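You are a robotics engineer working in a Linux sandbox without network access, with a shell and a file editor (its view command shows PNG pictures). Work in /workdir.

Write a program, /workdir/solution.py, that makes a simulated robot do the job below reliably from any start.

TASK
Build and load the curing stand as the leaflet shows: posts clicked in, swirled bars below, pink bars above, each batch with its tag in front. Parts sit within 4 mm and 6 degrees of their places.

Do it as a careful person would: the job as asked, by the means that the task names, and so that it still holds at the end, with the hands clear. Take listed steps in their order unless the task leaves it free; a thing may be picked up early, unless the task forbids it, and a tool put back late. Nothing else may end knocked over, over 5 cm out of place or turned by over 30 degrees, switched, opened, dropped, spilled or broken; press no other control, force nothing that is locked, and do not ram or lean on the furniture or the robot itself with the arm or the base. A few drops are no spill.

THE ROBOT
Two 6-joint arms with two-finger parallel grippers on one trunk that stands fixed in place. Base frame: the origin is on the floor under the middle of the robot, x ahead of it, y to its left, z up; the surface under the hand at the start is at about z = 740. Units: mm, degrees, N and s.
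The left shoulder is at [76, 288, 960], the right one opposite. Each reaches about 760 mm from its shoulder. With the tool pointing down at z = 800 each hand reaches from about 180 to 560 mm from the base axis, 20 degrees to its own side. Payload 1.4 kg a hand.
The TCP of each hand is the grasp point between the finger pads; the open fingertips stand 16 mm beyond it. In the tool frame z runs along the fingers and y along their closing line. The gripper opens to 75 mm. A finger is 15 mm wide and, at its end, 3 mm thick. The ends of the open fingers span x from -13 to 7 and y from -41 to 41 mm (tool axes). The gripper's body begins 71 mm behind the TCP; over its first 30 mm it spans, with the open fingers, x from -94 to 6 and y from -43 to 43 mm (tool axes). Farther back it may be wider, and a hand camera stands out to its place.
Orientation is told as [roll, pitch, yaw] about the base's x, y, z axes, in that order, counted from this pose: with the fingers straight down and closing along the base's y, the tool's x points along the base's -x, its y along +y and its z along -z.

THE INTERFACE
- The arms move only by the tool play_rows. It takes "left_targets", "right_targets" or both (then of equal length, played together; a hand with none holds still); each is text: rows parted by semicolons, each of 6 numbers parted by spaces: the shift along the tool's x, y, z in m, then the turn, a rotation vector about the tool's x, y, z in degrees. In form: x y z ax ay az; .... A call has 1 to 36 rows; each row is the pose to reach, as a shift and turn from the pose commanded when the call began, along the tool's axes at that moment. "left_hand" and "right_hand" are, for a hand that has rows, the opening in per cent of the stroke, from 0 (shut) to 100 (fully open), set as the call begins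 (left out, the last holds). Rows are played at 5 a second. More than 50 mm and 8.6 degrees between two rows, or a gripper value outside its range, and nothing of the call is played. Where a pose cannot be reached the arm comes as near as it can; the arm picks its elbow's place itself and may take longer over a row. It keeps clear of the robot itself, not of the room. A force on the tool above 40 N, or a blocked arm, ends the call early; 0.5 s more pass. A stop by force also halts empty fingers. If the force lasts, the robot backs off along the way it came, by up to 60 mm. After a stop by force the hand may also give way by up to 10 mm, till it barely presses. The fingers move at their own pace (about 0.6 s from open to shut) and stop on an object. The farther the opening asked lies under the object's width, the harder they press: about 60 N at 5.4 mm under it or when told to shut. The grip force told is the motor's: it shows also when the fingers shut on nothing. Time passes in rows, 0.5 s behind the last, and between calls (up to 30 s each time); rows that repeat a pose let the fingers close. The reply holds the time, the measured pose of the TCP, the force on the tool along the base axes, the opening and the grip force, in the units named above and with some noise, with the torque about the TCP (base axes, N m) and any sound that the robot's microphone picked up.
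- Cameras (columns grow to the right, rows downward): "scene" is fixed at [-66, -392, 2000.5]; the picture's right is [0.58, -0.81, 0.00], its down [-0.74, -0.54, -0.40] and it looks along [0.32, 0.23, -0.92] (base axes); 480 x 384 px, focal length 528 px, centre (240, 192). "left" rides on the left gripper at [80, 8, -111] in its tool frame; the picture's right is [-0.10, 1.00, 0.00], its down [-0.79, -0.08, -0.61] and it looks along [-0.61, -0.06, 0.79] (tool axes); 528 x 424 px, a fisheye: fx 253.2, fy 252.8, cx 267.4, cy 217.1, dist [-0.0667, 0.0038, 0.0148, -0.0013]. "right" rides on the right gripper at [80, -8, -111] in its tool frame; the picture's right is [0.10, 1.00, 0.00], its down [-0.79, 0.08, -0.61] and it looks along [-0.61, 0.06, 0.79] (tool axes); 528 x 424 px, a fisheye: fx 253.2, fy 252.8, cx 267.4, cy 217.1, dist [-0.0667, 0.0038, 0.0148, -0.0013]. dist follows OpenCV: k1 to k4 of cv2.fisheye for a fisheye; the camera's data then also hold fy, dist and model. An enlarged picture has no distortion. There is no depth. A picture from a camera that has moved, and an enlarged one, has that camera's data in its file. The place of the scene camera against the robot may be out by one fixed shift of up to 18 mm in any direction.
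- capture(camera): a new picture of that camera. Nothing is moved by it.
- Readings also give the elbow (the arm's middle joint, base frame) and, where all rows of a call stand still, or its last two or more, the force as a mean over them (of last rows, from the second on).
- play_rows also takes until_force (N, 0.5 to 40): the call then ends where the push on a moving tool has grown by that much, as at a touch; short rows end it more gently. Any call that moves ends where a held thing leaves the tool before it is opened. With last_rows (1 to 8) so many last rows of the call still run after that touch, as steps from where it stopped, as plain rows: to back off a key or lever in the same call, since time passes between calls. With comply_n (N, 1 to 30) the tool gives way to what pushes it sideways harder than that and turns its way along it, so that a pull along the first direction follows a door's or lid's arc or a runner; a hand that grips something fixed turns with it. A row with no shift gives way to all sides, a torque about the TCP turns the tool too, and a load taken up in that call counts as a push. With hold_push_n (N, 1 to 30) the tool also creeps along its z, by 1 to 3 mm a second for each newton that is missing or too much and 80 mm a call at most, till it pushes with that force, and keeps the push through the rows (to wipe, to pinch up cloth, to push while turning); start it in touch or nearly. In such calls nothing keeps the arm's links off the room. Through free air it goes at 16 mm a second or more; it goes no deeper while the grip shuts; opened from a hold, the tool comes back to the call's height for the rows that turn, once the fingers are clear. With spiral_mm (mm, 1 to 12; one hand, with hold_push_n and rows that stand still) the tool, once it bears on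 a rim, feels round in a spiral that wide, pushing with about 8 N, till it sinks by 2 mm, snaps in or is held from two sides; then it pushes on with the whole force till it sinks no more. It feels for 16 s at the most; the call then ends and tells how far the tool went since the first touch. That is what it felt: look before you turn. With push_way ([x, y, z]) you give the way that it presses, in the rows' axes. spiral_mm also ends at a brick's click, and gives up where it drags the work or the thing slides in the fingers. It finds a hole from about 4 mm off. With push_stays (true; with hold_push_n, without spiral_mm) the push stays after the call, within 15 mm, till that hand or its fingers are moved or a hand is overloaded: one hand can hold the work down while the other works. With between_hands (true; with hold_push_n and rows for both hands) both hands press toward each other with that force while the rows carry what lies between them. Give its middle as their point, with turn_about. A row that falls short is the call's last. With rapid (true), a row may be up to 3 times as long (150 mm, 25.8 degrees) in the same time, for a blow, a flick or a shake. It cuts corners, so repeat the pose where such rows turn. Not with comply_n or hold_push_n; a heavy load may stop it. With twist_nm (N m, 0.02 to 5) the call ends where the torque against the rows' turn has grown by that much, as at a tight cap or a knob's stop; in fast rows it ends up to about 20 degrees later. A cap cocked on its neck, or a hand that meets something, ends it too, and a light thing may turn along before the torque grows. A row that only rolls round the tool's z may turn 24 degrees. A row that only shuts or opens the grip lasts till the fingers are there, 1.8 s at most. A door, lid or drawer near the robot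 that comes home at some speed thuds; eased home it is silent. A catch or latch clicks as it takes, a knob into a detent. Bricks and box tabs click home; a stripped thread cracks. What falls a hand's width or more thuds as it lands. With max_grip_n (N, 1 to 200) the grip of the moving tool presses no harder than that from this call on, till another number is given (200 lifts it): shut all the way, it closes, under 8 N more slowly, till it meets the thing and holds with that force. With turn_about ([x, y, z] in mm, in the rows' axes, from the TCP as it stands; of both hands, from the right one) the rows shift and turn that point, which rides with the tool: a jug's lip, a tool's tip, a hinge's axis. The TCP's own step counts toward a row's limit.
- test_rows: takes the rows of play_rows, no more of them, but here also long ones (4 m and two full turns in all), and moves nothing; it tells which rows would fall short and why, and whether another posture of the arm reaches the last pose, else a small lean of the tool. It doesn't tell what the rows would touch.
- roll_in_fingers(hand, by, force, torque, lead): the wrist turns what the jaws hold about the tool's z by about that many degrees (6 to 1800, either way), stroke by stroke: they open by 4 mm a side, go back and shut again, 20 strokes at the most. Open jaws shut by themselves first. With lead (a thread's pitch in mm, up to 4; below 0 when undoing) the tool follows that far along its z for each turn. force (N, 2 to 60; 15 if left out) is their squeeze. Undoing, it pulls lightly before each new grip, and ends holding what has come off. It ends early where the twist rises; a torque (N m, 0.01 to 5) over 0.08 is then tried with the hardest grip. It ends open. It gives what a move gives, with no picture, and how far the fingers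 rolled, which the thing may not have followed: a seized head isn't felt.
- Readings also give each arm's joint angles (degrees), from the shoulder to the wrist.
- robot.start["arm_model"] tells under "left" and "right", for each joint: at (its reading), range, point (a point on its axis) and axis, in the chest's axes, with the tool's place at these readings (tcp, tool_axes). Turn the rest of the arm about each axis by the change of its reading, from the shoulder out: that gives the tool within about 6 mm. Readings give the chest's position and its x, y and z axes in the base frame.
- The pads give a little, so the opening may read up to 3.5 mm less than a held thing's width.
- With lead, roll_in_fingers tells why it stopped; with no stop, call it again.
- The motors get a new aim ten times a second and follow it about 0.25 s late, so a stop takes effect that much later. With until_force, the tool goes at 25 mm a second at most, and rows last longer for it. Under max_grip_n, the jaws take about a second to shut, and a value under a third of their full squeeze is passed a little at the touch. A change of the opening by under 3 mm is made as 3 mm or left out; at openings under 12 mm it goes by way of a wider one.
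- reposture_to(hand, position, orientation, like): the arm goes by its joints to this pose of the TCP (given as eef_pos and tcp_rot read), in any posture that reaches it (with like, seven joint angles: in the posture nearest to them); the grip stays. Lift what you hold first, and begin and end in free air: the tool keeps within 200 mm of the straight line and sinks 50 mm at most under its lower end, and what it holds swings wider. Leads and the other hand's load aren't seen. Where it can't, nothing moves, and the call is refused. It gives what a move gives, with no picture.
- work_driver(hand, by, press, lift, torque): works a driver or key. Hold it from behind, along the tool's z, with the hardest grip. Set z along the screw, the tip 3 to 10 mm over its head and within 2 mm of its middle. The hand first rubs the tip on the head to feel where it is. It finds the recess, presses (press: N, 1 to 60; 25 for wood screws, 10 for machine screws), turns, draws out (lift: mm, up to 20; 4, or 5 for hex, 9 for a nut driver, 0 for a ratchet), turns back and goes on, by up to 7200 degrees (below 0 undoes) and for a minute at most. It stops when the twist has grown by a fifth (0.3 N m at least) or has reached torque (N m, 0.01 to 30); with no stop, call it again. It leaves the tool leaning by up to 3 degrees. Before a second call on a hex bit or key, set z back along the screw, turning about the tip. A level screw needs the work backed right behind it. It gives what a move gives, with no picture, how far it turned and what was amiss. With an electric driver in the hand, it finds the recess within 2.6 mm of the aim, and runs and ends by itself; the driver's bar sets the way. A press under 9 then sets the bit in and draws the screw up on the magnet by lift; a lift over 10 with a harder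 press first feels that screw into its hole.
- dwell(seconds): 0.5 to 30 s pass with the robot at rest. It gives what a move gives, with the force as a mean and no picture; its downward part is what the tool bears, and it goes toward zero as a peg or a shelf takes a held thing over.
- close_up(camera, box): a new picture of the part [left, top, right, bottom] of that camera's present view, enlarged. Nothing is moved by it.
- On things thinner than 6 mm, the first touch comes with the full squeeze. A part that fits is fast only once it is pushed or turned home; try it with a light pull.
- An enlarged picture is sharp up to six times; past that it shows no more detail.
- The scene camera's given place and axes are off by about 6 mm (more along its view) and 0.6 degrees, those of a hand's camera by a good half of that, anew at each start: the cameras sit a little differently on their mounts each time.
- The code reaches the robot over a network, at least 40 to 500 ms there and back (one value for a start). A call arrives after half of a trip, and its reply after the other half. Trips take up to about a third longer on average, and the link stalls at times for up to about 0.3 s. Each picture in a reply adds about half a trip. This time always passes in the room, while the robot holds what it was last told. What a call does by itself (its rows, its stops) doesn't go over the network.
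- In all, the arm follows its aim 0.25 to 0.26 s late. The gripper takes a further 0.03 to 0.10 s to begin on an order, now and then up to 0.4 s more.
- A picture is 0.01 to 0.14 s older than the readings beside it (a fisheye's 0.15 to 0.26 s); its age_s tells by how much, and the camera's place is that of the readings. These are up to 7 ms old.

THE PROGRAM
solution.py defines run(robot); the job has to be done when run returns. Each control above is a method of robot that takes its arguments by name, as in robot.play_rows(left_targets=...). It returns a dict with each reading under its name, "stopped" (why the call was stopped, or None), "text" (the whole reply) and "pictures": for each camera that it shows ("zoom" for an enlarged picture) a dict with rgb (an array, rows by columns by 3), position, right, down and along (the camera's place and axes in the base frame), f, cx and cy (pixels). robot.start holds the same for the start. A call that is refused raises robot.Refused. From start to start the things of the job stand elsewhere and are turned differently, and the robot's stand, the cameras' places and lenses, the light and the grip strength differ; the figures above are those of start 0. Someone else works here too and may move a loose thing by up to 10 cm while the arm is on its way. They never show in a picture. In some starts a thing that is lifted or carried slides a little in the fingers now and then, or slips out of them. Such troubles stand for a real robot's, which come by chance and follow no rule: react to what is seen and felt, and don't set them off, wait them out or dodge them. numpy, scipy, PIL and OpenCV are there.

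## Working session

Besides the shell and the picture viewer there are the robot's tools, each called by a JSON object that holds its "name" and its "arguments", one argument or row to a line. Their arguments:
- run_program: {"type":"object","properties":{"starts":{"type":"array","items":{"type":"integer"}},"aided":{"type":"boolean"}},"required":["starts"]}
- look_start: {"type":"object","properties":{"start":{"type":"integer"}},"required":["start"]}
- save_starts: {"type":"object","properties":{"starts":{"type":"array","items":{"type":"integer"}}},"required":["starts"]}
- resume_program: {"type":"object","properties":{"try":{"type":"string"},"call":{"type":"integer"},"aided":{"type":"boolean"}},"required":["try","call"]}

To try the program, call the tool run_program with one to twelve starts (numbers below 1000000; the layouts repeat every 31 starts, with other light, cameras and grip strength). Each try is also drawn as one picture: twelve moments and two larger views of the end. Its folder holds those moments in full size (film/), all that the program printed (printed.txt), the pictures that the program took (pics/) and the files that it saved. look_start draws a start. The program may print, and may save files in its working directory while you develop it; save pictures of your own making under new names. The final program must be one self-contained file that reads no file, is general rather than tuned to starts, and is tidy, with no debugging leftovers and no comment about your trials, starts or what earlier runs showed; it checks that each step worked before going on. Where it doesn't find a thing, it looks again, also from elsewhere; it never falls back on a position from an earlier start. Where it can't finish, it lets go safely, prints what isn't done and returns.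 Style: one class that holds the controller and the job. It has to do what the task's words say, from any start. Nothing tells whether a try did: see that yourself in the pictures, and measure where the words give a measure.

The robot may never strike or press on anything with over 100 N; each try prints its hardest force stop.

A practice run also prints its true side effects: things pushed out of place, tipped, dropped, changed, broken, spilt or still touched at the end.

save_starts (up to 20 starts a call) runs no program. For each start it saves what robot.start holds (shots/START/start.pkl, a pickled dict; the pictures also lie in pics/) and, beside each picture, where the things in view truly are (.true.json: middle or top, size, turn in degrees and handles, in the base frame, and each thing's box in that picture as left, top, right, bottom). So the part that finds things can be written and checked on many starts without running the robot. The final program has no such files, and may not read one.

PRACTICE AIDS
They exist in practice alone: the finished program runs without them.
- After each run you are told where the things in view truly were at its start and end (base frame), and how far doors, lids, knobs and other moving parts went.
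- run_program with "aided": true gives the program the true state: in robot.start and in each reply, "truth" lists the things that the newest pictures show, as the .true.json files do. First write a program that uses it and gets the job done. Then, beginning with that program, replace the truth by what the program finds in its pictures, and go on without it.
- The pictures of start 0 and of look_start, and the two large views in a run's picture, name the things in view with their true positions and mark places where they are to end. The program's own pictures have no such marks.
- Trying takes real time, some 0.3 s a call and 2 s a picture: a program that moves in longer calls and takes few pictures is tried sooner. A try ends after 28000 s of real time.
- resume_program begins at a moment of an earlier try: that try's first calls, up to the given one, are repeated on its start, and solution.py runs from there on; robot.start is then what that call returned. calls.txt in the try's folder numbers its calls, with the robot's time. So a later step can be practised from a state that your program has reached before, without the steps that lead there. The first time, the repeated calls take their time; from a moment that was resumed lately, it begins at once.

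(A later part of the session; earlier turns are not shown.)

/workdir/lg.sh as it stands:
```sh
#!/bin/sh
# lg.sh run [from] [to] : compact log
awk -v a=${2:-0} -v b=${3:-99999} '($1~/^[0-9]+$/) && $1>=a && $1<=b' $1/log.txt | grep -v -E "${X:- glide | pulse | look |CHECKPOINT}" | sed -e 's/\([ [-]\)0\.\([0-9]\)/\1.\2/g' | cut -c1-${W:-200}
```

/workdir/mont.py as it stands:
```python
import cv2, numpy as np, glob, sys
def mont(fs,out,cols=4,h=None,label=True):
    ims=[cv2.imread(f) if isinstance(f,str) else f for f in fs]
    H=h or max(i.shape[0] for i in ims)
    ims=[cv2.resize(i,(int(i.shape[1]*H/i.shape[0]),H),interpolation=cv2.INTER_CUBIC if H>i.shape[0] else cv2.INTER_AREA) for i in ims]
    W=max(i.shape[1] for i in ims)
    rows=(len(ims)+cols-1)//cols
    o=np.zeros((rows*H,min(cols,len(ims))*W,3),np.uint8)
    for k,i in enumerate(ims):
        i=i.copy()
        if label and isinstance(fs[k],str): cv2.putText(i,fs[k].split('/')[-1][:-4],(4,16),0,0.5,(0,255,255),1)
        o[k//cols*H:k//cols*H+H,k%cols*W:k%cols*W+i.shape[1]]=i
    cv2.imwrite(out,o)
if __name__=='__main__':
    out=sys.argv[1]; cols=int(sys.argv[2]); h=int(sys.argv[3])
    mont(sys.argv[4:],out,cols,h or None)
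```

{"name": "run_program", "arguments": {
  "starts": [41,42,43,44,45,46,47,48,49,50,79,16]
}}

```text
start 41: the program ran to its end; ended at 179 s after 73 calls; force stops 0; side effects: none; picture: runs/044_start41/film.png
truly, at the start (base frame, mm): bottom slatted shelf middle [409.0, -64.0, 748.0], turned -91.0 degrees; green-ended shelf middle [257.0, -63.0, 748.0], turned -90.0 degrees; swirled soap bar middle [215.0, 218.0, 770.0], turned -94.0 degrees; swirled soap bar middle [272.0, 199.0, 770.0], turned -86.0 degrees; swirled soap bar middle [322.0, 215.0, 770.0], turned -94.0 degrees; swirled soap bar middle [398.0, 168.0, 770.0], turned -97.0 degrees; swirled soap bar middle [454.0, 184.0, 770.0], turned -86.0 degrees; swirled soap bar middle [522.0, 218.0, 770.0], turned -103.0 degrees; batch tag middle [527.0, 63.0, 764.0], turned -87.0 degrees; rose clay soap bar middle [204.0, -304.0, 770.0], turned -80.0 degrees; rose clay soap bar middle [282.0, -354.0, 770.0], turned -93.0 degrees; rose clay soap bar middle [335.0, -329.0, 770.0], turned -93.0 degrees; rose clay soap bar middle [399.0, -309.0, 770.0], turned -98.0 degrees; rose clay soap bar middle [462.0, -358.0, 770.0], turned -93.0 degrees; rose clay soap bar middle [568.0, -310.0, 770.0], turned -91.0 degrees; batch tag middle [541.0, -207.0, 764.0], turned -87.0 degrees
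truly, at the end (base frame, mm): bottom slatted shelf middle [409.0, -64.0, 748.0], turned -91.0 degrees; green-ended shelf middle [257.0, -63.0, 748.0], turned -90.0 degrees; swirled soap bar middle [212.0, 227.0, 754.0], turned -105.0 degrees; swirled soap bar middle [272.0, 199.0, 770.0], turned -86.0 degrees; swirled soap bar middle [322.0, 215.0, 770.0], turned -94.0 degrees; swirled soap bar middle [398.0, 168.0, 770.0], turned -97.0 degrees; swirled soap bar middle [454.0, 184.0, 770.0], turned -86.0 degrees; swirled soap bar middle [522.0, 218.0, 770.0], turned -103.0 degrees; batch tag middle [527.0, 63.0, 764.0], turned -87.0 degrees; rose clay soap bar middle [204.0, -304.0, 770.0], turned -80.0 degrees; rose clay soap bar middle [282.0, -354.0, 770.0], turned -93.0 degrees; rose clay soap bar middle [335.0, -329.0, 770.0], turned -93.0 degrees; rose clay soap bar middle [399.0, -309.0, 770.0], turned -98.0 degrees; rose clay soap bar middle [462.0, -358.0, 770.0], turned -93.0 degrees; rose clay soap bar middle [568.0, -310.0, 770.0], turned -91.0 degrees; batch tag middle [541.0, -207.0, 764.0], turned -87.0 degrees
Stopped because a swirled bar was not found. Not in place: swirled bar (6), swirl tag (1), post (4), green shelf (1), pink bar (6), rose tag (1).

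start 42: the program ran to its end; ended at 616 s after 345 calls; force stops 0; side effects: cr swirl tag is still touched; picture: runs/044_start42/film.png
truly, at the start (base frame, mm): bottom slatted shelf middle [414.0, 30.0, 748.0], turned -90.0 degrees; green-ended shelf middle [242.0, 31.0, 748.0], turned -88.0 degrees; swirled soap bar middle [189.0, 266.0, 770.0], turned -85.0 degrees; swirled soap bar middle [243.0, 294.0, 770.0], turned -96.0 degrees; swirled soap bar middle [303.0, 302.0, 770.0], turned -97.0 degrees; swirled soap bar middle [382.0, 265.0, 770.0], turned -85.0 degrees; swirled soap bar middle [455.0, 264.0, 770.0], turned -83.0 degrees; swirled soap bar middle [542.0, 291.0, 770.0], turned -87.0 degrees; batch tag middle [544.0, 158.0, 764.0], turned -95.0 degrees; rose clay soap bar middle [196.0, -242.0, 770.0], turned -87.0 degrees; rose clay soap bar middle [260.0, -211.0, 770.0], turned -81.0 degrees; rose clay soap bar middle [332.0, -244.0, 770.0], turned -104.0 degrees; rose clay soap bar middle [399.0, -247.0, 770.0], turned -88.0 degrees; rose clay soap bar middle [458.0, -231.0, 770.0], turned -95.0 degrees; rose clay soap bar middle [535.0, -220.0, 770.0], turned -107.0 degrees; batch tag middle [522.0, -111.0, 764.0], turned -95.0 degrees
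truly, at the end (base frame, mm): bottom slatted shelf middle [414.0, 29.0, 748.0], turned -90.0 degrees; green-ended shelf middle [242.0, 31.0, 748.0], turned -88.0 degrees; swirled soap bar middle [424.0, 150.0, 778.0], turned 180.0 degrees; swirled soap bar middle [420.0, -91.0, 778.0], turned 180.0 degrees; swirled soap bar middle [422.0, -43.0, 778.0], turned 180.0 degrees; swirled soap bar middle [421.0, 5.0, 778.0], turned -1.0 degrees; swirled soap bar middle [422.0, 53.0, 778.0], turned -1.0 degrees; swirled soap bar middle [422.0, 100.0, 778.0], turned 0.0 degrees; batch tag middle [360.0, 30.0, 781.0], turned -90.0 degrees; rose clay soap bar middle [196.0, -242.0, 770.0], turned -87.0 degrees; rose clay soap bar middle [260.0, -211.0, 770.0], turned -81.0 degrees; rose clay soap bar middle [332.0, -244.0, 770.0], turned -104.0 degrees; rose clay soap bar middle [399.0, -247.0, 770.0], turned -88.0 degrees; rose clay soap bar middle [458.0, -231.0, 770.0], turned -95.0 degrees; rose clay soap bar middle [535.0, -220.0, 770.0], turned -107.0 degrees; batch tag middle [522.0, -112.0, 764.0], turned -95.0 degrees
TypeError: can't multiply sequence by non-int of type 'numpy.bool'

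start 43: the program ran to its end; ended at 464 s after 223 calls; force stops 0; side effects: cr swirl tag is still touched; cr swirl tag does not stay where it was left; picture: runs/044_start43/film.png
truly, at the start (base frame, mm): bottom slatted shelf middle [415.0, -70.0, 748.0], turned -90.0 degrees; green-ended shelf middle [231.0, -86.0, 748.0], turned -89.0 degrees; swirled soap bar middle [197.0, 203.0, 770.0], turned -102.0 degrees; swirled soap bar middle [260.0, 157.0, 770.0], turned -96.0 degrees; swirled soap bar middle [314.0, 165.0, 770.0], turned -83.0 degrees; swirled soap bar middle [401.0, 187.0, 770.0], turned -84.0 degrees; swirled soap bar middle [461.0, 170.0, 770.0], turned -91.0 degrees; swirled soap bar middle [522.0, 160.0, 770.0], turned -93.0 degrees; batch tag middle [517.0, 49.0, 764.0], turned -87.0 degrees; rose clay soap bar middle [216.0, -347.0, 770.0], turned -78.0 degrees; rose clay soap bar middle [281.0, -337.0, 770.0], turned -91.0 degrees; rose clay soap bar middle [336.0, -303.0, 770.0], turned -87.0 degrees; rose clay soap bar middle [398.0, -306.0, 770.0], turned -96.0 degrees; rose clay soap bar middle [453.0, -355.0, 770.0], turned -87.0 degrees; rose clay soap bar middle [542.0, -352.0, 770.0], turned -64.0 degrees; batch tag middle [531.0, -221.0, 764.0], turned -87.0 degrees
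truly, at the end (base frame, mm): bottom slatted shelf middle [414.0, -70.0, 748.0], turned -90.0 degrees; green-ended shelf middle [231.0, -86.0, 748.0], turned -89.0 degrees; swirled soap bar middle [422.0, 50.0, 778.0], turned 0.0 degrees; swirled soap bar middle [422.0, -190.0, 778.0], turned -180.0 degrees; swirled soap bar middle [420.0, -143.0, 778.0], turned -180.0 degrees; swirled soap bar middle [423.0, -94.0, 778.0], turned 0.0 degrees; swirled soap bar middle [424.0, -47.0, 778.0], turned 0.0 degrees; swirled soap bar middle [421.0, 3.0, 778.0], turned -1.0 degrees; batch tag middle [361.0, -69.0, 783.0], turned -90.0 degrees; rose clay soap bar middle [216.0, -347.0, 770.0], turned -78.0 degrees; rose clay soap bar middle [281.0, -337.0, 770.0], turned -91.0 degrees; rose clay soap bar middle [336.0, -303.0, 770.0], turned -87.0 degrees; rose clay soap bar middle [398.0, -306.0, 770.0], turned -96.0 degrees; rose clay soap bar middle [453.0, -355.0, 770.0], turned -87.0 degrees; rose clay soap bar middle [542.0, -352.0, 770.0], turned -64.0 degrees; batch tag middle [531.0, -221.0, 764.0], turned -87.0 degrees
TypeError: can't multiply sequence by non-int of type 'numpy.bool'

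start 44: the program ran to its end; ended at 360 s after 200 calls; force stops 0; side effects: cr swirl tag is still touched; picture: runs/044_start44/film.png
truly, at the start (base frame, mm): bottom slatted shelf middle [425.0, 80.0, 748.0], turned -88.0 degrees; green-ended shelf middle [257.0, 89.0, 748.0], turned -87.0 degrees; swirled soap bar middle [204.0, 344.0, 770.0], turned -87.0 degrees; swirled soap bar middle [269.0, 360.0, 770.0], turned -94.0 degrees; swirled soap bar middle [317.0, 329.0, 770.0], turned -88.0 degrees; swirled soap bar middle [391.0, 328.0, 770.0], turned -79.0 degrees; swirled soap bar middle [462.0, 345.0, 770.0], turned -95.0 degrees; swirled soap bar middle [534.0, 353.0, 770.0], turned -71.0 degrees; batch tag middle [539.0, 208.0, 764.0], turned -90.0 degrees; rose clay soap bar middle [198.0, -191.0, 770.0], turned -103.0 degrees; rose clay soap bar middle [260.0, -202.0, 770.0], turned -83.0 degrees; rose clay soap bar middle [324.0, -192.0, 770.0], turned -107.0 degrees; rose clay soap bar middle [388.0, -199.0, 770.0], turned -96.0 degrees; rose clay soap bar middle [444.0, -180.0, 770.0], turned -78.0 degrees; rose clay soap bar middle [528.0, -159.0, 770.0], turned -88.0 degrees; batch tag middle [539.0, -62.0, 764.0], turned -90.0 degrees
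truly, at the end (base frame, mm): bottom slatted shelf middle [425.0, 80.0, 748.0], turned -88.0 degrees; green-ended shelf middle [257.0, 89.0, 748.0], turned -87.0 degrees; swirled soap bar middle [436.0, 7.0, 778.0], turned -178.0 degrees; swirled soap bar middle [435.0, -39.0, 778.0], turned -178.0 degrees; swirled soap bar middle [433.0, 57.0, 778.0], turned 2.0 degrees; swirled soap bar middle [433.0, 104.0, 778.0], turned 2.0 degrees; swirled soap bar middle [430.0, 151.0, 778.0], turned -178.0 degrees; swirled soap bar middle [427.0, 200.0, 778.0], turned 2.0 degrees; batch tag middle [368.0, 77.0, 780.0], turned -88.0 degrees; rose clay soap bar middle [198.0, -191.0, 770.0], turned -103.0 degrees; rose clay soap bar middle [260.0, -202.0, 770.0], turned -83.0 degrees; rose clay soap bar middle [324.0, -192.0, 770.0], turned -107.0 degrees; rose clay soap bar middle [388.0, -199.0, 770.0], turned -96.0 degrees; rose clay soap bar middle [444.0, -180.0, 770.0], turned -78.0 degrees; rose clay soap bar middle [528.0, -159.0, 770.0], turned -88.0 degrees; batch tag middle [539.0, -62.0, 764.0], turned -90.0 degrees
TypeError: can't multiply sequence by non-int of type 'numpy.bool'

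start 45: the program ran to its end; ended at 208 s after 72 calls; force stops 0; side effects: none; picture: runs/044_start45/film.png
truly, at the start (base frame, mm): bottom slatted shelf middle [416.0, 87.0, 748.0], turned -88.0 degrees; green-ended shelf middle [244.0, 87.0, 748.0], turned -86.0 degrees; swirled soap bar middle [192.0, 326.0, 770.0], turned -73.0 degrees; swirled soap bar middle [276.0, 326.0, 770.0], turned -97.0 degrees; swirled soap bar middle [339.0, 369.0, 770.0], turned -85.0 degrees; swirled soap bar middle [405.0, 330.0, 770.0], turned -91.0 degrees; swirled soap bar middle [450.0, 331.0, 770.0], turned -89.0 degrees; swirled soap bar middle [563.0, 356.0, 770.0], turned -79.0 degrees; batch tag middle [550.0, 218.0, 764.0], turned -92.0 degrees; rose clay soap bar middle [200.0, -209.0, 770.0], turned -97.0 degrees; rose clay soap bar middle [257.0, -175.0, 770.0], turned -102.0 degrees; rose clay soap bar middle [326.0, -174.0, 770.0], turned -77.0 degrees; rose clay soap bar middle [390.0, -196.0, 770.0], turned -99.0 degrees; rose clay soap bar middle [459.0, -191.0, 770.0], turned -93.0 degrees; rose clay soap bar middle [580.0, -174.0, 770.0], turned -125.0 degrees; batch tag middle [541.0, -52.0, 764.0], turned -92.0 degrees
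truly, at the end (base frame, mm): bottom slatted shelf middle [416.0, 87.0, 748.0], turned -88.0 degrees; green-ended shelf middle [244.0, 87.0, 748.0], turned -86.0 degrees; swirled soap bar middle [192.0, 326.0, 770.0], turned -73.0 degrees; swirled soap bar middle [315.0, 286.0, 764.0], turned -110.0 degrees; swirled soap bar middle [339.0, 370.0, 770.0], turned -85.0 degrees; swirled soap bar middle [405.0, 330.0, 770.0], turned -91.0 degrees; swirled soap bar middle [450.0, 331.0, 770.0], turned -89.0 degrees; swirled soap bar middle [563.0, 356.0, 770.0], turned -79.0 degrees; batch tag middle [550.0, 218.0, 764.0], turned -92.0 degrees; rose clay soap bar middle [200.0, -209.0, 770.0], turned -97.0 degrees; rose clay soap bar middle [257.0, -175.0, 770.0], turned -102.0 degrees; rose clay soap bar middle [326.0, -174.0, 770.0], turned -77.0 degrees; rose clay soap bar middle [390.0, -196.0, 770.0], turned -99.0 degrees; rose clay soap bar middle [459.0, -191.0, 770.0], turned -93.0 degrees; rose clay soap bar middle [580.0, -174.0, 770.0], turned -125.0 degrees; batch tag middle [541.0, -52.0, 764.0], turned -92.0 degrees
Stopped because a swirled bar was not found. Not in place: swirled bar (6), swirl tag (1), post (4), green shelf (1), pink bar (6), rose tag (1).

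start 46: the program ran to its end; ended at 446 s after 213 calls; force stops 0; side effects: none; picture: runs/044_start46/film.png
truly, at the start (base frame, mm): bottom slatted shelf middle [465.0, -70.0, 748.0], turned -90.0 degrees; green-ended shelf middle [290.0, -80.0, 748.0], turned -87.0 degrees; swirled soap bar middle [250.0, 159.0, 770.0], turned -80.0 degrees; swirled soap bar middle [324.0, 173.0, 770.0], turned -91.0 degrees; swirled soap bar middle [384.0, 195.0, 770.0], turned -71.0 degrees; swirled soap bar middle [448.0, 178.0, 770.0], turned -90.0 degrees; swirled soap bar middle [496.0, 163.0, 770.0], turned -87.0 degrees; swirled soap bar middle [582.0, 179.0, 770.0], turned -99.0 degrees; batch tag middle [598.0, 72.0, 764.0], turned -95.0 degrees; rose clay soap bar middle [245.0, -365.0, 770.0], turned -76.0 degrees; rose clay soap bar middle [317.0, -366.0, 770.0], turned -93.0 degrees; rose clay soap bar middle [389.0, -329.0, 770.0], turned -91.0 degrees; rose clay soap bar middle [437.0, -311.0, 770.0], turned -89.0 degrees; rose clay soap bar middle [506.0, -363.0, 770.0], turned -102.0 degrees; rose clay soap bar middle [598.0, -344.0, 770.0], turned -87.0 degrees; batch tag middle [576.0, -198.0, 764.0], turned -95.0 degrees
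truly, at the end (base frame, mm): bottom slatted shelf middle [464.0, -70.0, 748.0], turned -90.0 degrees; green-ended shelf middle [290.0, -80.0, 748.0], turned -87.0 degrees; swirled soap bar middle [470.0, -191.0, 778.0], turned 180.0 degrees; swirled soap bar middle [473.0, -140.0, 778.0], turned -180.0 degrees; swirled soap bar middle [473.0, -95.0, 778.0], turned 180.0 degrees; swirled soap bar middle [472.0, -46.0, 778.0], turned 0.0 degrees; swirled soap bar middle [472.0, 2.0, 778.0], turned 0.0 degrees; swirled soap bar middle [472.0, 49.0, 778.0], turned 0.0 degrees; batch tag middle [598.0, 72.0, 764.0], turned -95.0 degrees; rose clay soap bar middle [245.0, -365.0, 770.0], turned -76.0 degrees; rose clay soap bar middle [317.0, -366.0, 770.0], turned -93.0 degrees; rose clay soap bar middle [389.0, -329.0, 770.0], turned -91.0 degrees; rose clay soap bar middle [437.0, -311.0, 770.0], turned -89.0 degrees; rose clay soap bar middle [506.0, -363.0, 770.0], turned -102.0 degrees; rose clay soap bar middle [598.0, -344.0, 770.0], turned -87.0 degrees; batch tag middle [576.0, -198.0, 764.0], turned -95.0 degrees
Stopped because no arm reaches. Not in place: swirl tag (1), post (4), green shelf (1), pink bar (6), rose tag (1).

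start 47: the program ran to its end; ended at 360 s after 189 calls; force stops 0; side effects: cr swirl tag is still touched; picture: runs/044_start47/film.png
truly, at the start (base frame, mm): bottom slatted shelf middle [414.0, 80.0, 748.0], turned -90.0 degrees; green-ended shelf middle [246.0, 69.0, 748.0], turned -91.0 degrees; swirled soap bar middle [206.0, 312.0, 770.0], turned -80.0 degrees; swirled soap bar middle [280.0, 351.0, 770.0], turned -96.0 degrees; swirled soap bar middle [335.0, 351.0, 770.0], turned -93.0 degrees; swirled soap bar middle [384.0, 310.0, 770.0], turned -91.0 degrees; swirled soap bar middle [443.0, 351.0, 770.0], turned -105.0 degrees; swirled soap bar middle [505.0, 355.0, 770.0], turned -102.0 degrees; batch tag middle [526.0, 224.0, 764.0], turned -91.0 degrees; rose clay soap bar middle [203.0, -174.0, 770.0], turned -67.0 degrees; rose clay soap bar middle [270.0, -168.0, 770.0], turned -92.0 degrees; rose clay soap bar middle [332.0, -181.0, 770.0], turned -80.0 degrees; rose clay soap bar middle [390.0, -170.0, 770.0], turned -88.0 degrees; rose clay soap bar middle [449.0, -157.0, 770.0], turned -70.0 degrees; rose clay soap bar middle [522.0, -190.0, 770.0], turned -105.0 degrees; batch tag middle [520.0, -46.0, 764.0], turned -91.0 degrees
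truly, at the end (base frame, mm): bottom slatted shelf middle [414.0, 80.0, 748.0], turned -90.0 degrees; green-ended shelf middle [246.0, 69.0, 748.0], turned -91.0 degrees; swirled soap bar middle [422.0, -40.0, 778.0], turned 180.0 degrees; swirled soap bar middle [422.0, 7.0, 778.0], turned 180.0 degrees; swirled soap bar middle [422.0, 56.0, 778.0], turned 0.0 degrees; swirled soap bar middle [422.0, 104.0, 778.0], turned 0.0 degrees; swirled soap bar middle [423.0, 151.0, 778.0], turned 180.0 degrees; swirled soap bar middle [421.0, 200.0, 778.0], turned 180.0 degrees; batch tag middle [359.0, 78.0, 780.0], turned -90.0 degrees; rose clay soap bar middle [203.0, -174.0, 770.0], turned -67.0 degrees; rose clay soap bar middle [270.0, -168.0, 770.0], turned -92.0 degrees; rose clay soap bar middle [332.0, -181.0, 770.0], turned -80.0 degrees; rose clay soap bar middle [390.0, -170.0, 770.0], turned -88.0 degrees; rose clay soap bar middle [449.0, -157.0, 770.0], turned -70.0 degrees; rose clay soap bar middle [522.0, -190.0, 770.0], turned -105.0 degrees; batch tag middle [520.0, -46.0, 764.0], turned -91.0 degrees
TypeError: can't multiply sequence by non-int of type 'numpy.bool'

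start 48: the program ran to its end; ended at 502 s after 250 calls; force stops 0; side effects: none; picture: runs/044_start48/film.png
truly, at the start (base frame, mm): bottom slatted shelf middle [456.0, 21.0, 748.0], turned -87.0 degrees; green-ended shelf middle [279.0, 32.0, 748.0], turned -85.0 degrees; swirled soap bar middle [192.0, 290.0, 770.0], turned -79.0 degrees; swirled soap bar middle [274.0, 278.0, 770.0], turned -81.0 degrees; swirled soap bar middle [332.0, 288.0, 770.0], turned -94.0 degrees; swirled soap bar middle [392.0, 292.0, 770.0], turned -72.0 degrees; swirled soap bar middle [465.0, 287.0, 770.0], turned -90.0 degrees; swirled soap bar middle [555.0, 287.0, 770.0], turned -122.0 degrees; batch tag middle [575.0, 169.0, 764.0], turned -90.0 degrees; rose clay soap bar middle [188.0, -266.0, 770.0], turned -100.0 degrees; rose clay soap bar middle [277.0, -246.0, 770.0], turned -99.0 degrees; rose clay soap bar middle [340.0, -243.0, 770.0], turned -90.0 degrees; rose clay soap bar middle [397.0, -244.0, 770.0], turned -82.0 degrees; rose clay soap bar middle [454.0, -227.0, 770.0], turned -93.0 degrees; rose clay soap bar middle [538.0, -254.0, 770.0], turned -69.0 degrees; batch tag middle [573.0, -101.0, 764.0], turned -90.0 degrees
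truly, at the end (base frame, mm): bottom slatted shelf middle [457.0, 20.0, 748.0], turned -87.0 degrees; green-ended shelf middle [279.0, 32.0, 748.0], turned -85.0 degrees; swirled soap bar middle [203.0, 288.0, 754.0], turned -78.0 degrees; swirled soap bar middle [473.0, -98.0, 778.0], turned -177.0 degrees; swirled soap bar middle [471.0, -53.0, 778.0], turned 3.0 degrees; swirled soap bar middle [467.0, -5.0, 778.0], turned 3.0 degrees; swirled soap bar middle [465.0, 45.0, 778.0], turned 3.0 degrees; swirled soap bar middle [462.0, 92.0, 778.0], turned -177.0 degrees; batch tag middle [575.0, 169.0, 764.0], turned -90.0 degrees; rose clay soap bar middle [188.0, -266.0, 770.0], turned -100.0 degrees; rose clay soap bar middle [277.0, -246.0, 770.0], turned -99.0 degrees; rose clay soap bar middle [340.0, -243.0, 770.0], turned -90.0 degrees; rose clay soap bar middle [397.0, -244.0, 770.0], turned -82.0 degrees; rose clay soap bar middle [454.0, -227.0, 770.0], turned -93.0 degrees; rose clay soap bar middle [538.0, -254.0, 770.0], turned -69.0 degrees; batch tag middle [573.0, -101.0, 764.0], turned -90.0 degrees
Stopped because a swirled bar was not found. Not in place: swirled bar (1), swirl tag (1), post (4), green shelf (1), pink bar (6), rose tag (1).

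start 49: the program ran to its end; ended at 356 s after 198 calls; force stops 0; side effects: cr swirl tag is still touched; cr swirl tag does not stay where it was left; picture: runs/044_start49/film.png
truly, at the start (base frame, mm): bottom slatted shelf middle [417.0, -61.0, 748.0], turned -89.0 degrees; green-ended shelf middle [251.0, -86.0, 748.0], turned -91.0 degrees; swirled soap bar middle [197.0, 154.0, 770.0], turned -92.0 degrees; swirled soap bar middle [264.0, 172.0, 770.0], turned -70.0 degrees; swirled soap bar middle [329.0, 197.0, 770.0], turned -88.0 degrees; swirled soap bar middle [402.0, 201.0, 770.0], turned -95.0 degrees; swirled soap bar middle [458.0, 196.0, 770.0], turned -94.0 degrees; swirled soap bar middle [518.0, 173.0, 770.0], turned -87.0 degrees; batch tag middle [526.0, 55.0, 764.0], turned -90.0 degrees; rose clay soap bar middle [204.0, -344.0, 770.0], turned -98.0 degrees; rose clay soap bar middle [258.0, -338.0, 770.0], turned -95.0 degrees; rose clay soap bar middle [327.0, -364.0, 770.0], turned -82.0 degrees; rose clay soap bar middle [394.0, -304.0, 770.0], turned -76.0 degrees; rose clay soap bar middle [456.0, -327.0, 770.0], turned -87.0 degrees; rose clay soap bar middle [526.0, -338.0, 770.0], turned -110.0 degrees; batch tag middle [527.0, -215.0, 764.0], turned -90.0 degrees
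truly, at the end (base frame, mm): bottom slatted shelf middle [417.0, -61.0, 748.0], turned -89.0 degrees; green-ended shelf middle [251.0, -86.0, 748.0], turned -91.0 degrees; swirled soap bar middle [423.0, 59.0, 778.0], turned 1.0 degrees; swirled soap bar middle [426.0, -182.0, 778.0], turned -179.0 degrees; swirled soap bar middle [425.0, -134.0, 778.0], turned -179.0 degrees; swirled soap bar middle [428.0, -85.0, 778.0], turned 2.0 degrees; swirled soap bar middle [425.0, -38.0, 778.0], turned 1.0 degrees; swirled soap bar middle [423.0, 11.0, 778.0], turned 2.0 degrees; batch tag middle [361.0, -64.0, 784.0], turned -87.0 degrees; rose clay soap bar middle [204.0, -344.0, 770.0], turned -98.0 degrees; rose clay soap bar middle [258.0, -338.0, 770.0], turned -95.0 degrees; rose clay soap bar middle [327.0, -364.0, 770.0], turned -82.0 degrees; rose clay soap bar middle [394.0, -304.0, 770.0], turned -76.0 degrees; rose clay soap bar middle [456.0, -327.0, 770.0], turned -87.0 degrees; rose clay soap bar middle [526.0, -338.0, 770.0], turned -110.0 degrees; batch tag middle [527.0, -215.0, 764.0], turned -90.0 degrees
TypeError: can't multiply sequence by non-int of type 'numpy.bool'

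start 50: the program ran to its end; ended at 439 s after 241 calls; force stops 0; side effects: cr swirl tag is still touched; cr swirl tag does not stay where it was left; picture: runs/044_start50/film.png
truly, at the start (base frame, mm): bottom slatted shelf middle [465.0, -56.0, 748.0], turned -87.0 degrees; green-ended shelf middle [287.0, -65.0, 748.0], turned -90.0 degrees; swirled soap bar middle [249.0, 203.0, 770.0], turned -75.0 degrees; swirled soap bar middle [314.0, 196.0, 770.0], turned -75.0 degrees; swirled soap bar middle [391.0, 192.0, 770.0], turned -85.0 degrees; swirled soap bar middle [452.0, 177.0, 770.0], turned -94.0 degrees; swirled soap bar middle [500.0, 191.0, 770.0], turned -90.0 degrees; swirled soap bar middle [602.0, 206.0, 770.0], turned -68.0 degrees; batch tag middle [586.0, 66.0, 764.0], turned -90.0 degrees; rose clay soap bar middle [324.0, -418.0, 770.0], turned -89.0 degrees; rose clay soap bar middle [319.0, -313.0, 770.0], turned -92.0 degrees; rose clay soap bar middle [379.0, -302.0, 770.0], turned -77.0 degrees; rose clay soap bar middle [448.0, -329.0, 770.0], turned -86.0 degrees; rose clay soap bar middle [508.0, -334.0, 770.0], turned -80.0 degrees; rose clay soap bar middle [575.0, -347.0, 770.0], turned -106.0 degrees; batch tag middle [585.0, -204.0, 764.0], turned -90.0 degrees
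truly, at the end (base frame, mm): bottom slatted shelf middle [465.0, -56.0, 748.0], turned -87.0 degrees; green-ended shelf middle [287.0, -65.0, 748.0], turned -90.0 degrees; swirled soap bar middle [479.0, -176.0, 778.0], turned -177.0 degrees; swirled soap bar middle [478.0, -126.0, 778.0], turned -177.0 degrees; swirled soap bar middle [475.0, -79.0, 778.0], turned -177.0 degrees; swirled soap bar middle [474.0, -33.0, 778.0], turned 3.0 degrees; swirled soap bar middle [471.0, 16.0, 778.0], turned 1.0 degrees; swirled soap bar middle [470.0, 65.0, 778.0], turned 3.0 degrees; batch tag middle [412.0, -59.0, 782.0], turned -87.0 degrees; rose clay soap bar middle [324.0, -418.0, 770.0], turned -89.0 degrees; rose clay soap bar middle [319.0, -313.0, 770.0], turned -92.0 degrees; rose clay soap bar middle [379.0, -302.0, 770.0], turned -77.0 degrees; rose clay soap bar middle [448.0, -329.0, 770.0], turned -86.0 degrees; rose clay soap bar middle [508.0, -334.0, 770.0], turned -80.0 degrees; rose clay soap bar middle [575.0, -347.0, 770.0], turned -106.0 degrees; batch tag middle [585.0, -204.0, 764.0], turned -90.0 degrees
TypeError: can't multiply sequence by non-int of type 'numpy.bool'

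start 79: the program ran to its end; ended at 511 s after 248 calls; force stops 0; side effects: cr swirl tag is still touched; picture: runs/044_start79/film.png
truly, at the start (base frame, mm): bottom slatted shelf middle [456.0, 21.0, 748.0], turned -87.0 degrees; green-ended shelf middle [279.0, 32.0, 748.0], turned -85.0 degrees; swirled soap bar middle [192.0, 290.0, 770.0], turned -79.0 degrees; swirled soap bar middle [274.0, 278.0, 770.0], turned -81.0 degrees; swirled soap bar middle [332.0, 288.0, 770.0], turned -94.0 degrees; swirled soap bar middle [392.0, 292.0, 770.0], turned -72.0 degrees; swirled soap bar middle [465.0, 287.0, 770.0], turned -90.0 degrees; swirled soap bar middle [555.0, 287.0, 770.0], turned -122.0 degrees; batch tag middle [575.0, 169.0, 764.0], turned -90.0 degrees; rose clay soap bar middle [188.0, -266.0, 770.0], turned -100.0 degrees; rose clay soap bar middle [277.0, -246.0, 770.0], turned -99.0 degrees; rose clay soap bar middle [340.0, -243.0, 770.0], turned -90.0 degrees; rose clay soap bar middle [397.0, -244.0, 770.0], turned -82.0 degrees; rose clay soap bar middle [454.0, -227.0, 770.0], turned -93.0 degrees; rose clay soap bar middle [538.0, -254.0, 770.0], turned -69.0 degrees; corner post middle [574.0, 109.0, 805.0], turned 90.0 degrees
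truly, at the end (base frame, mm): bottom slatted shelf middle [456.0, 21.0, 748.0], turned -87.0 degrees; green-ended shelf middle [279.0, 32.0, 748.0], turned -85.0 degrees; swirled soap bar middle [456.0, 141.0, 778.0], turned 4.0 degrees; swirled soap bar middle [471.0, -99.0, 778.0], turned -177.0 degrees; swirled soap bar middle [469.0, -52.0, 778.0], turned 4.0 degrees; swirled soap bar middle [466.0, -2.0, 778.0], turned 3.0 degrees; swirled soap bar middle [463.0, 45.0, 778.0], turned 3.0 degrees; swirled soap bar middle [463.0, 94.0, 778.0], turned -176.0 degrees; batch tag middle [403.0, 15.0, 782.0], turned -86.0 degrees; rose clay soap bar middle [188.0, -266.0, 770.0], turned -100.0 degrees; rose clay soap bar middle [277.0, -246.0, 770.0], turned -99.0 degrees; rose clay soap bar middle [340.0, -243.0, 770.0], turned -90.0 degrees; rose clay soap bar middle [397.0, -244.0, 770.0], turned -82.0 degrees; rose clay soap bar middle [454.0, -227.0, 770.0], turned -93.0 degrees; rose clay soap bar middle [538.0, -254.0, 770.0], turned -69.0 degrees; batch tag middle [573.0, -101.0, 764.0], turned -90.0 degrees
TypeError: can't multiply sequence by non-int of type 'numpy.bool'

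start 16: the program ran to its end; ended at 389 s after 193 calls; force stops 0; side effects: cr swirl tag is still touched; picture: runs/044_start16/film.png
truly, at the start (base frame, mm): bottom slatted shelf middle [414.0, 80.0, 748.0], turned -90.0 degrees; green-ended shelf middle [246.0, 69.0, 748.0], turned -91.0 degrees; swirled soap bar middle [206.0, 312.0, 770.0], turned -80.0 degrees; swirled soap bar middle [280.0, 351.0, 770.0], turned -96.0 degrees; swirled soap bar middle [335.0, 351.0, 770.0], turned -93.0 degrees; swirled soap bar middle [384.0, 310.0, 770.0], turned -91.0 degrees; swirled soap bar middle [443.0, 351.0, 770.0], turned -105.0 degrees; swirled soap bar middle [505.0, 355.0, 770.0], turned -102.0 degrees; batch tag middle [526.0, 224.0, 764.0], turned -91.0 degrees; rose clay soap bar middle [203.0, -174.0, 770.0], turned -67.0 degrees; rose clay soap bar middle [270.0, -168.0, 770.0], turned -92.0 degrees; rose clay soap bar middle [332.0, -181.0, 770.0], turned -80.0 degrees; rose clay soap bar middle [390.0, -170.0, 770.0], turned -88.0 degrees; rose clay soap bar middle [449.0, -157.0, 770.0], turned -70.0 degrees; rose clay soap bar middle [522.0, -190.0, 770.0], turned -105.0 degrees; batch tag middle [520.0, -46.0, 764.0], turned -91.0 degrees
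truly, at the end (base frame, mm): bottom slatted shelf middle [414.0, 80.0, 748.0], turned -90.0 degrees; green-ended shelf middle [246.0, 69.0, 748.0], turned -91.0 degrees; swirled soap bar middle [421.0, -40.0, 778.0], turned -180.0 degrees; swirled soap bar middle [422.0, 9.0, 778.0], turned -180.0 degrees; swirled soap bar middle [423.0, 55.0, 778.0], turned 0.0 degrees; swirled soap bar middle [421.0, 104.0, 778.0], turned 0.0 degrees; swirled soap bar middle [422.0, 151.0, 778.0], turned -180.0 degrees; swirled soap bar middle [421.0, 200.0, 778.0], turned 180.0 degrees; batch tag middle [358.0, 79.0, 780.0], turned -89.0 degrees; rose clay soap bar middle [203.0, -174.0, 770.0], turned -67.0 degrees; rose clay soap bar middle [270.0, -168.0, 770.0], turned -92.0 degrees; rose clay soap bar middle [332.0, -181.0, 770.0], turned -80.0 degrees; rose clay soap bar middle [390.0, -170.0, 770.0], turned -88.0 degrees; rose clay soap bar middle [449.0, -157.0, 770.0], turned -70.0 degrees; rose clay soap bar middle [522.0, -190.0, 770.0], turned -105.0 degrees; batch tag middle [520.0, -46.0, 764.0], turned -91.0 degrees
TypeError: can't multiply sequence by non-int of type 'numpy.bool'
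```

```bash
cd /workdir && for s in 41 45; do echo == $s; X=' pulse | look |CHECKPOINT| close | bar ' ; X=' pulse | look |CHECKPOINT| close | glide | miss | trim ' W=150 sh lg.sh runs/044_start$s 24 60 | head -24; done; echo == 48; X=' pulse | look |CHECKPOINT| close | glide | miss | trim ' W=150 sh lg.sh runs/044_start48 180 230 | head -30; echo == 46;  X=' pulse |CHECKPOINT| close | glide | miss | trim ' W=150 sh lg.sh runs/044_start46 190 230 | head -14; grep -h -E "slipped" runs/044*/log.txt
```

```text
== 41
26 71 follow swirled bar 11 [-1.98 2.13 -.15 -.05 .27 1.20] .80
26 71 follow swirled bar 7 [-.15 -.10 .49 .16 .11 -.05] .95
32 80 BLOCKED [9.3 .02 12.4 1.04 -1.01 -1.26]
40 92 at grasp [1.25 1.79 2.09 .62 -.27 -.11]
41 95 closed .00 10.60
43 98 TROUBLE the fingers have no good hold of the swirled bar
50 115 refound swirled bar .53 [-3.7 9.0 1.19 .96 2.86 -2.71]
52 124 refound swirled bar .39 [-.48 6.6 6.9 -6.2 .04 -5.1]
59 149 bar swirled bar .93 [389.6 168.8] 83.11
59 149 bar swirled bar .93 [313.2 215.1] -93.77
59 149 bar swirled bar .90 [513.3 218.7] 77.49
59 149 bar swirled bar .89 [445.3 184.6] -85.60
59 149 bar swirled bar .83 [263.2 199.0] -86.46
== 45
29 72 bar pink bar .82 [335.9 -176.2] -77.13
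29 72 plan swirled bar 7 left turn 0 0 tilt 20.00 lean 0 at [.00 .00 13.0] open 44 spare 8
33 91 follow swirled bar 7 [.35 .73 -.05 .24 -.03 .10] .97
33 91 follow swirled bar 9 [.00 .90 -.10 .26 .06 .37] .84
33 91 follow swirled bar 12 [1.60 1.69 -.50 .07 .02 -.46] .84
36 97 at grasp [-.64 1.01 -.87 -.08 .54 .29]
37 99 closed 27.60 29.40
39 99 foot .74 1.54
41 106 STOP stopped in row 14 (left hand): the held thing left the tool; the commanded pose is now the measured one [] 4.00
41 106 TROUBLE the swirled bar slipped out
48 124 refound swirled bar .31 [-101.9 91.7 -97.9 7.3 5.8 25.2]
50 137 refound swirled bar .34 [-98.5 92.3 -99.5 4.3 2.67 26.0]
52 151 refound swirled bar .26 [-101.0 90.8 -95.3 8.1 5.8 23.8]
58 176 bar swirled bar .88 [413.0 329.1] -90.80
58 176 bar swirled bar .88 [199.9 324.1] -73.02
58 176 bar swirled bar .87 [571.0 356.2] -78.45
58 176 bar swirled bar .85 [347.2 368.5] -84.77
58 176 bar swirled bar .79 [458.5 330.4] -88.68
== 48
182 314 grip swirled bar [-.00 -.02 .01 .04 -.01 -.03] .96
186 318 grip swirled bar [-.01 -.01 .01 -.01 .01 .00] .96
188 321 grip swirled bar [.05 .03 -.05 .02 -.02 -.03] .97
188 321 in [-1.47 .78 -8.3 .33 1.13 .15] seen [-1.22 .25 -7.5 .26 1.09 .15] [-8.5 4.8 -.40]
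189 322 down [-.71 -.63 1.53 -.04 .12 -.24] [8.7 -3.8 -1.00]
190 324 down [1.47 .64 -1.01 -.12 -.18 .14] [-1.50 .80 4.5]
191 324 grip swirled bar [.00 .02 .01 .01 -.03 -.03] .97
191 324 seen [1.38 -.55 .72 -.21 -.21 -.11]
194 328 result swirled bar [.57 -.63 .20 .13 -.03 -.09] .95
194 328 plan swirled bar 8 left turn 180 0 tilt 20.00 lean 17 at [.00 .00 22.0] open 41 spare 2
196 341 follow swirled bar 8 [.48 1.61 -.08 .29 -.01 -.08] .98
198 345 at grasp [.57 -.52 -.26 .14 -.42 .04]
199 347 closed 27.80 26.20
200 351 drawn 30 27.80
202 354 TROUBLE the fingers have no good hold of the swirled bar
210 377 refound swirled bar .90 [-5.8 -6.5 .38 .97 -1.67 .33]
210 377 plan swirled bar 8 left turn 0 0 tilt .00 lean -7 at [.00 .00 13.0] open 41 spare 8
214 399 follow swirled bar 8 [-.33 -1.06 -.68 -.05 .56 -.66] .81
217 404 at grasp [-.60 -.33 .68 .44 -.17 -.68]
218 407 closed .00 14.30
220 411 TROUBLE the fingers have no good hold of the swirled bar
228 433 refound swirled bar .58 [-4.4 2.35 -.96 3.2 -1.98 -1.80]
230 445 refound swirled bar .71 [42.8 -101.1 15.7 2.19 -4.1 84.9]
== 46
190 397 look left [591.8 52.3 788.9] jump [.54 -.02 .08 -.02 -.01 .15] 
192 399 look left [593.3 55.6 786.4] jump [2.29 2.86 -.41 .02 -.19 -.24] b0.45
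192 399 follow swirl tag 19 [4.0 -1.72 .36 .24 1.72 -.18] .79
192 399 follow swirl tag 19 [10.6 -2.22 1.00 .34 3.6 .20] .95
192 399 plan swirl tag 19 left turn 0 0 tilt 35.00 lean -6 at [.00 .00 13.0] open 63 spare .50
194 405 look left [606.9 45.8 800.6] jump [-.00 -.56 .14 -.02 .02 .14] 
196 407 look left [608.3 45.3 799.9] jump [-.00 -.09 .02 -.00 .00 .02] 
196 407 follow swirl tag 19 [2.25 -1.77 -.14 .13 .73 .28] .67
196 407 follow swirl tag 19 [6.5 -2.44 1.95 -.24 2.17 2.88] .88
196 407 plan swirl tag 19 left turn 0 0 tilt 40.00 lean -9 at [.00 .00 13.0] open 63 spare .50
198 412 look left [612.0 41.5 813.4] jump [-3.8 -1.76 -.15 -.38 .12 .09] r0.98
198 412 follow swirl tag 19 [-.07 -.75 .14 .02 .54 .11] .30
198 412 follow swirl tag 19 [9.9 6.8 -1.33 -.36 -.51 -1.62] .36
198 412 TROUBLE the swirl tag is not where it was
144 290 TROUBLE the swirled bar slipped out
41 106 TROUBLE the swirled bar slipped out
```

```bash
cd /workdir && X=' pulse |CHECKPOINT| close ' W=190 sh lg.sh runs/044_start41 23 41 | grep -v ' bar pink' ; python3 mont.py v/m.jpg 3 400 runs/044_start41/o0026.jpg runs/044_start41/o0046.jpg runs/044_start45/o0046.jpg runs/044_start48/o0210.jpg runs/044_start48/o0214.jpg runs/044_start48/o0226.jpg runs/044_start46/o0192.jpg runs/044_start46/o0196.jpg runs/044_start46/o0198.jpg; ls runs/044_start4[158]/o00[45]* runs/044_start48/o02[0-3]* | xargs -n1 basename | tr '\n' ' '
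```

```text
23 59 look right [229.4 -276.9 915.2] jump [-.13 .32 1.11 -.25 .12 -.00] b0.99 g1.00 r0.85
23 59 plan swirled bar 11 right turn 0 0 tilt 20.00 lean 7 at [.00 .00 13.0] open 41 spare 8
25 71 glide right [-.65 -1.65 -1.76 -.79 .05 .18] q [70.6 60.8 47.5 52.7 12.8 12.6] [-.04 -.52 .70 -.95 .21 -.15] [1.00 1.00 1.00 -1.00 1.00 -1.00]
26 71 look right [207.7 205.6 821.4] jump [1.75 -3.6 -5.7 -1.07 -.68 -.16] s0.99
26 71 follow swirled bar 11 [-1.98 2.13 -.15 -.05 .27 1.20] .80
26 71 follow swirled bar 7 [-.15 -.10 .49 .16 .11 -.05] .95
31 78 trim right 4.2y* 1.3x 2.4y* 1.4y* 1.4x .8z [.01 -.83 2.52 .14 .16 -.23] st [.32 -.05 .10 -.13 -.06 -.02]
32 80 glide right [9.2 .25 12.1 .77 -1.11 -1.07] q [70.7 62.8 52.0 45.4 14.4 13.1] [.66 1.35 .10 -.34 .83 .12] [.00 1.00 1.00 -1.00 .00 .00]
32 80 BLOCKED [9.3 .02 12.4 1.04 -1.01 -1.26]
33 82 glide right [2.14 .46 1.13 .32 -.15 -.15] q [71.1 60.7 46.5 53.2 14.2 13.0] [.16 .23 -.25 .42 -.00 -.09] [1.00 -1.00 -1.00 1.00 1.00 .00]
34 84 trim right 1.4x 1.0x [1.44 -.14 .53 .39 .59 -.24] st [.32 -.05 .10 -.13 -.09 -.00]
35 86 glide right [-1.47 -3.3 1.70 -.88 .26 -.06] q [70.7 62.7 52.1 45.1 14.9 12.9] [-.00 .12 .32 -1.37 .08 .10] [.00 1.00 1.00 -1.00 .00 .00]
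40 92 trim right 3.2y* 3.2y* 2.2y* 2.0y* 2.0y* [1.25 1.72 2.14 .60 -.27 -.12] st [.32 .21 .00 .20 -.04 .13]
40 92 at grasp [1.25 1.79 2.09 .62 -.27 -.11]
41 95 closed .00 10.60
o0046.jpg o0048.jpg o0050.jpg o0052.jpg o0055.jpg o0057.jpg o0059.jpg o0044.jpg o0046.jpg o0048.jpg o0050.jpg o0052.jpg o0054.jpg o0056.jpg o0058.jpg o0047.jpg o0052.jpg o0059.jpg o0205.jpg o0207.jpg o0210.jpg o0214.jpg o0223.jpg o0225.jpg o0228.jpg o0230.jpg o0232.jpg o0234.jpg o0236.jpg o0238.jpg [ WARN:0@0.055] global loadsave.cpp:275 findDecoder imread_('runs/044_start48/o0226.jpg'): can't open/read file: check file path/integrity
Traceback (most recent call last):
  File "/workdir/mont.py", line 16, in <module>
    mont(sys.argv[4:],out,cols,h or None)
    ~~~~^^^^^^^^^^^^^^^^^^^^^^^^^^^^^^^^^
  File "/workdir/mont.py", line 5, in mont
    ims=[cv2.resize(i,(int(i.shape[1]*H/i.shape[0]),H),interpolation=cv2.INTER_CUBIC if H>i.shape[0] else cv2.INTER_AREA) for i in ims]
                           ^^^^^^^
AttributeError: 'NoneType' object has no attribute 'shape'
```

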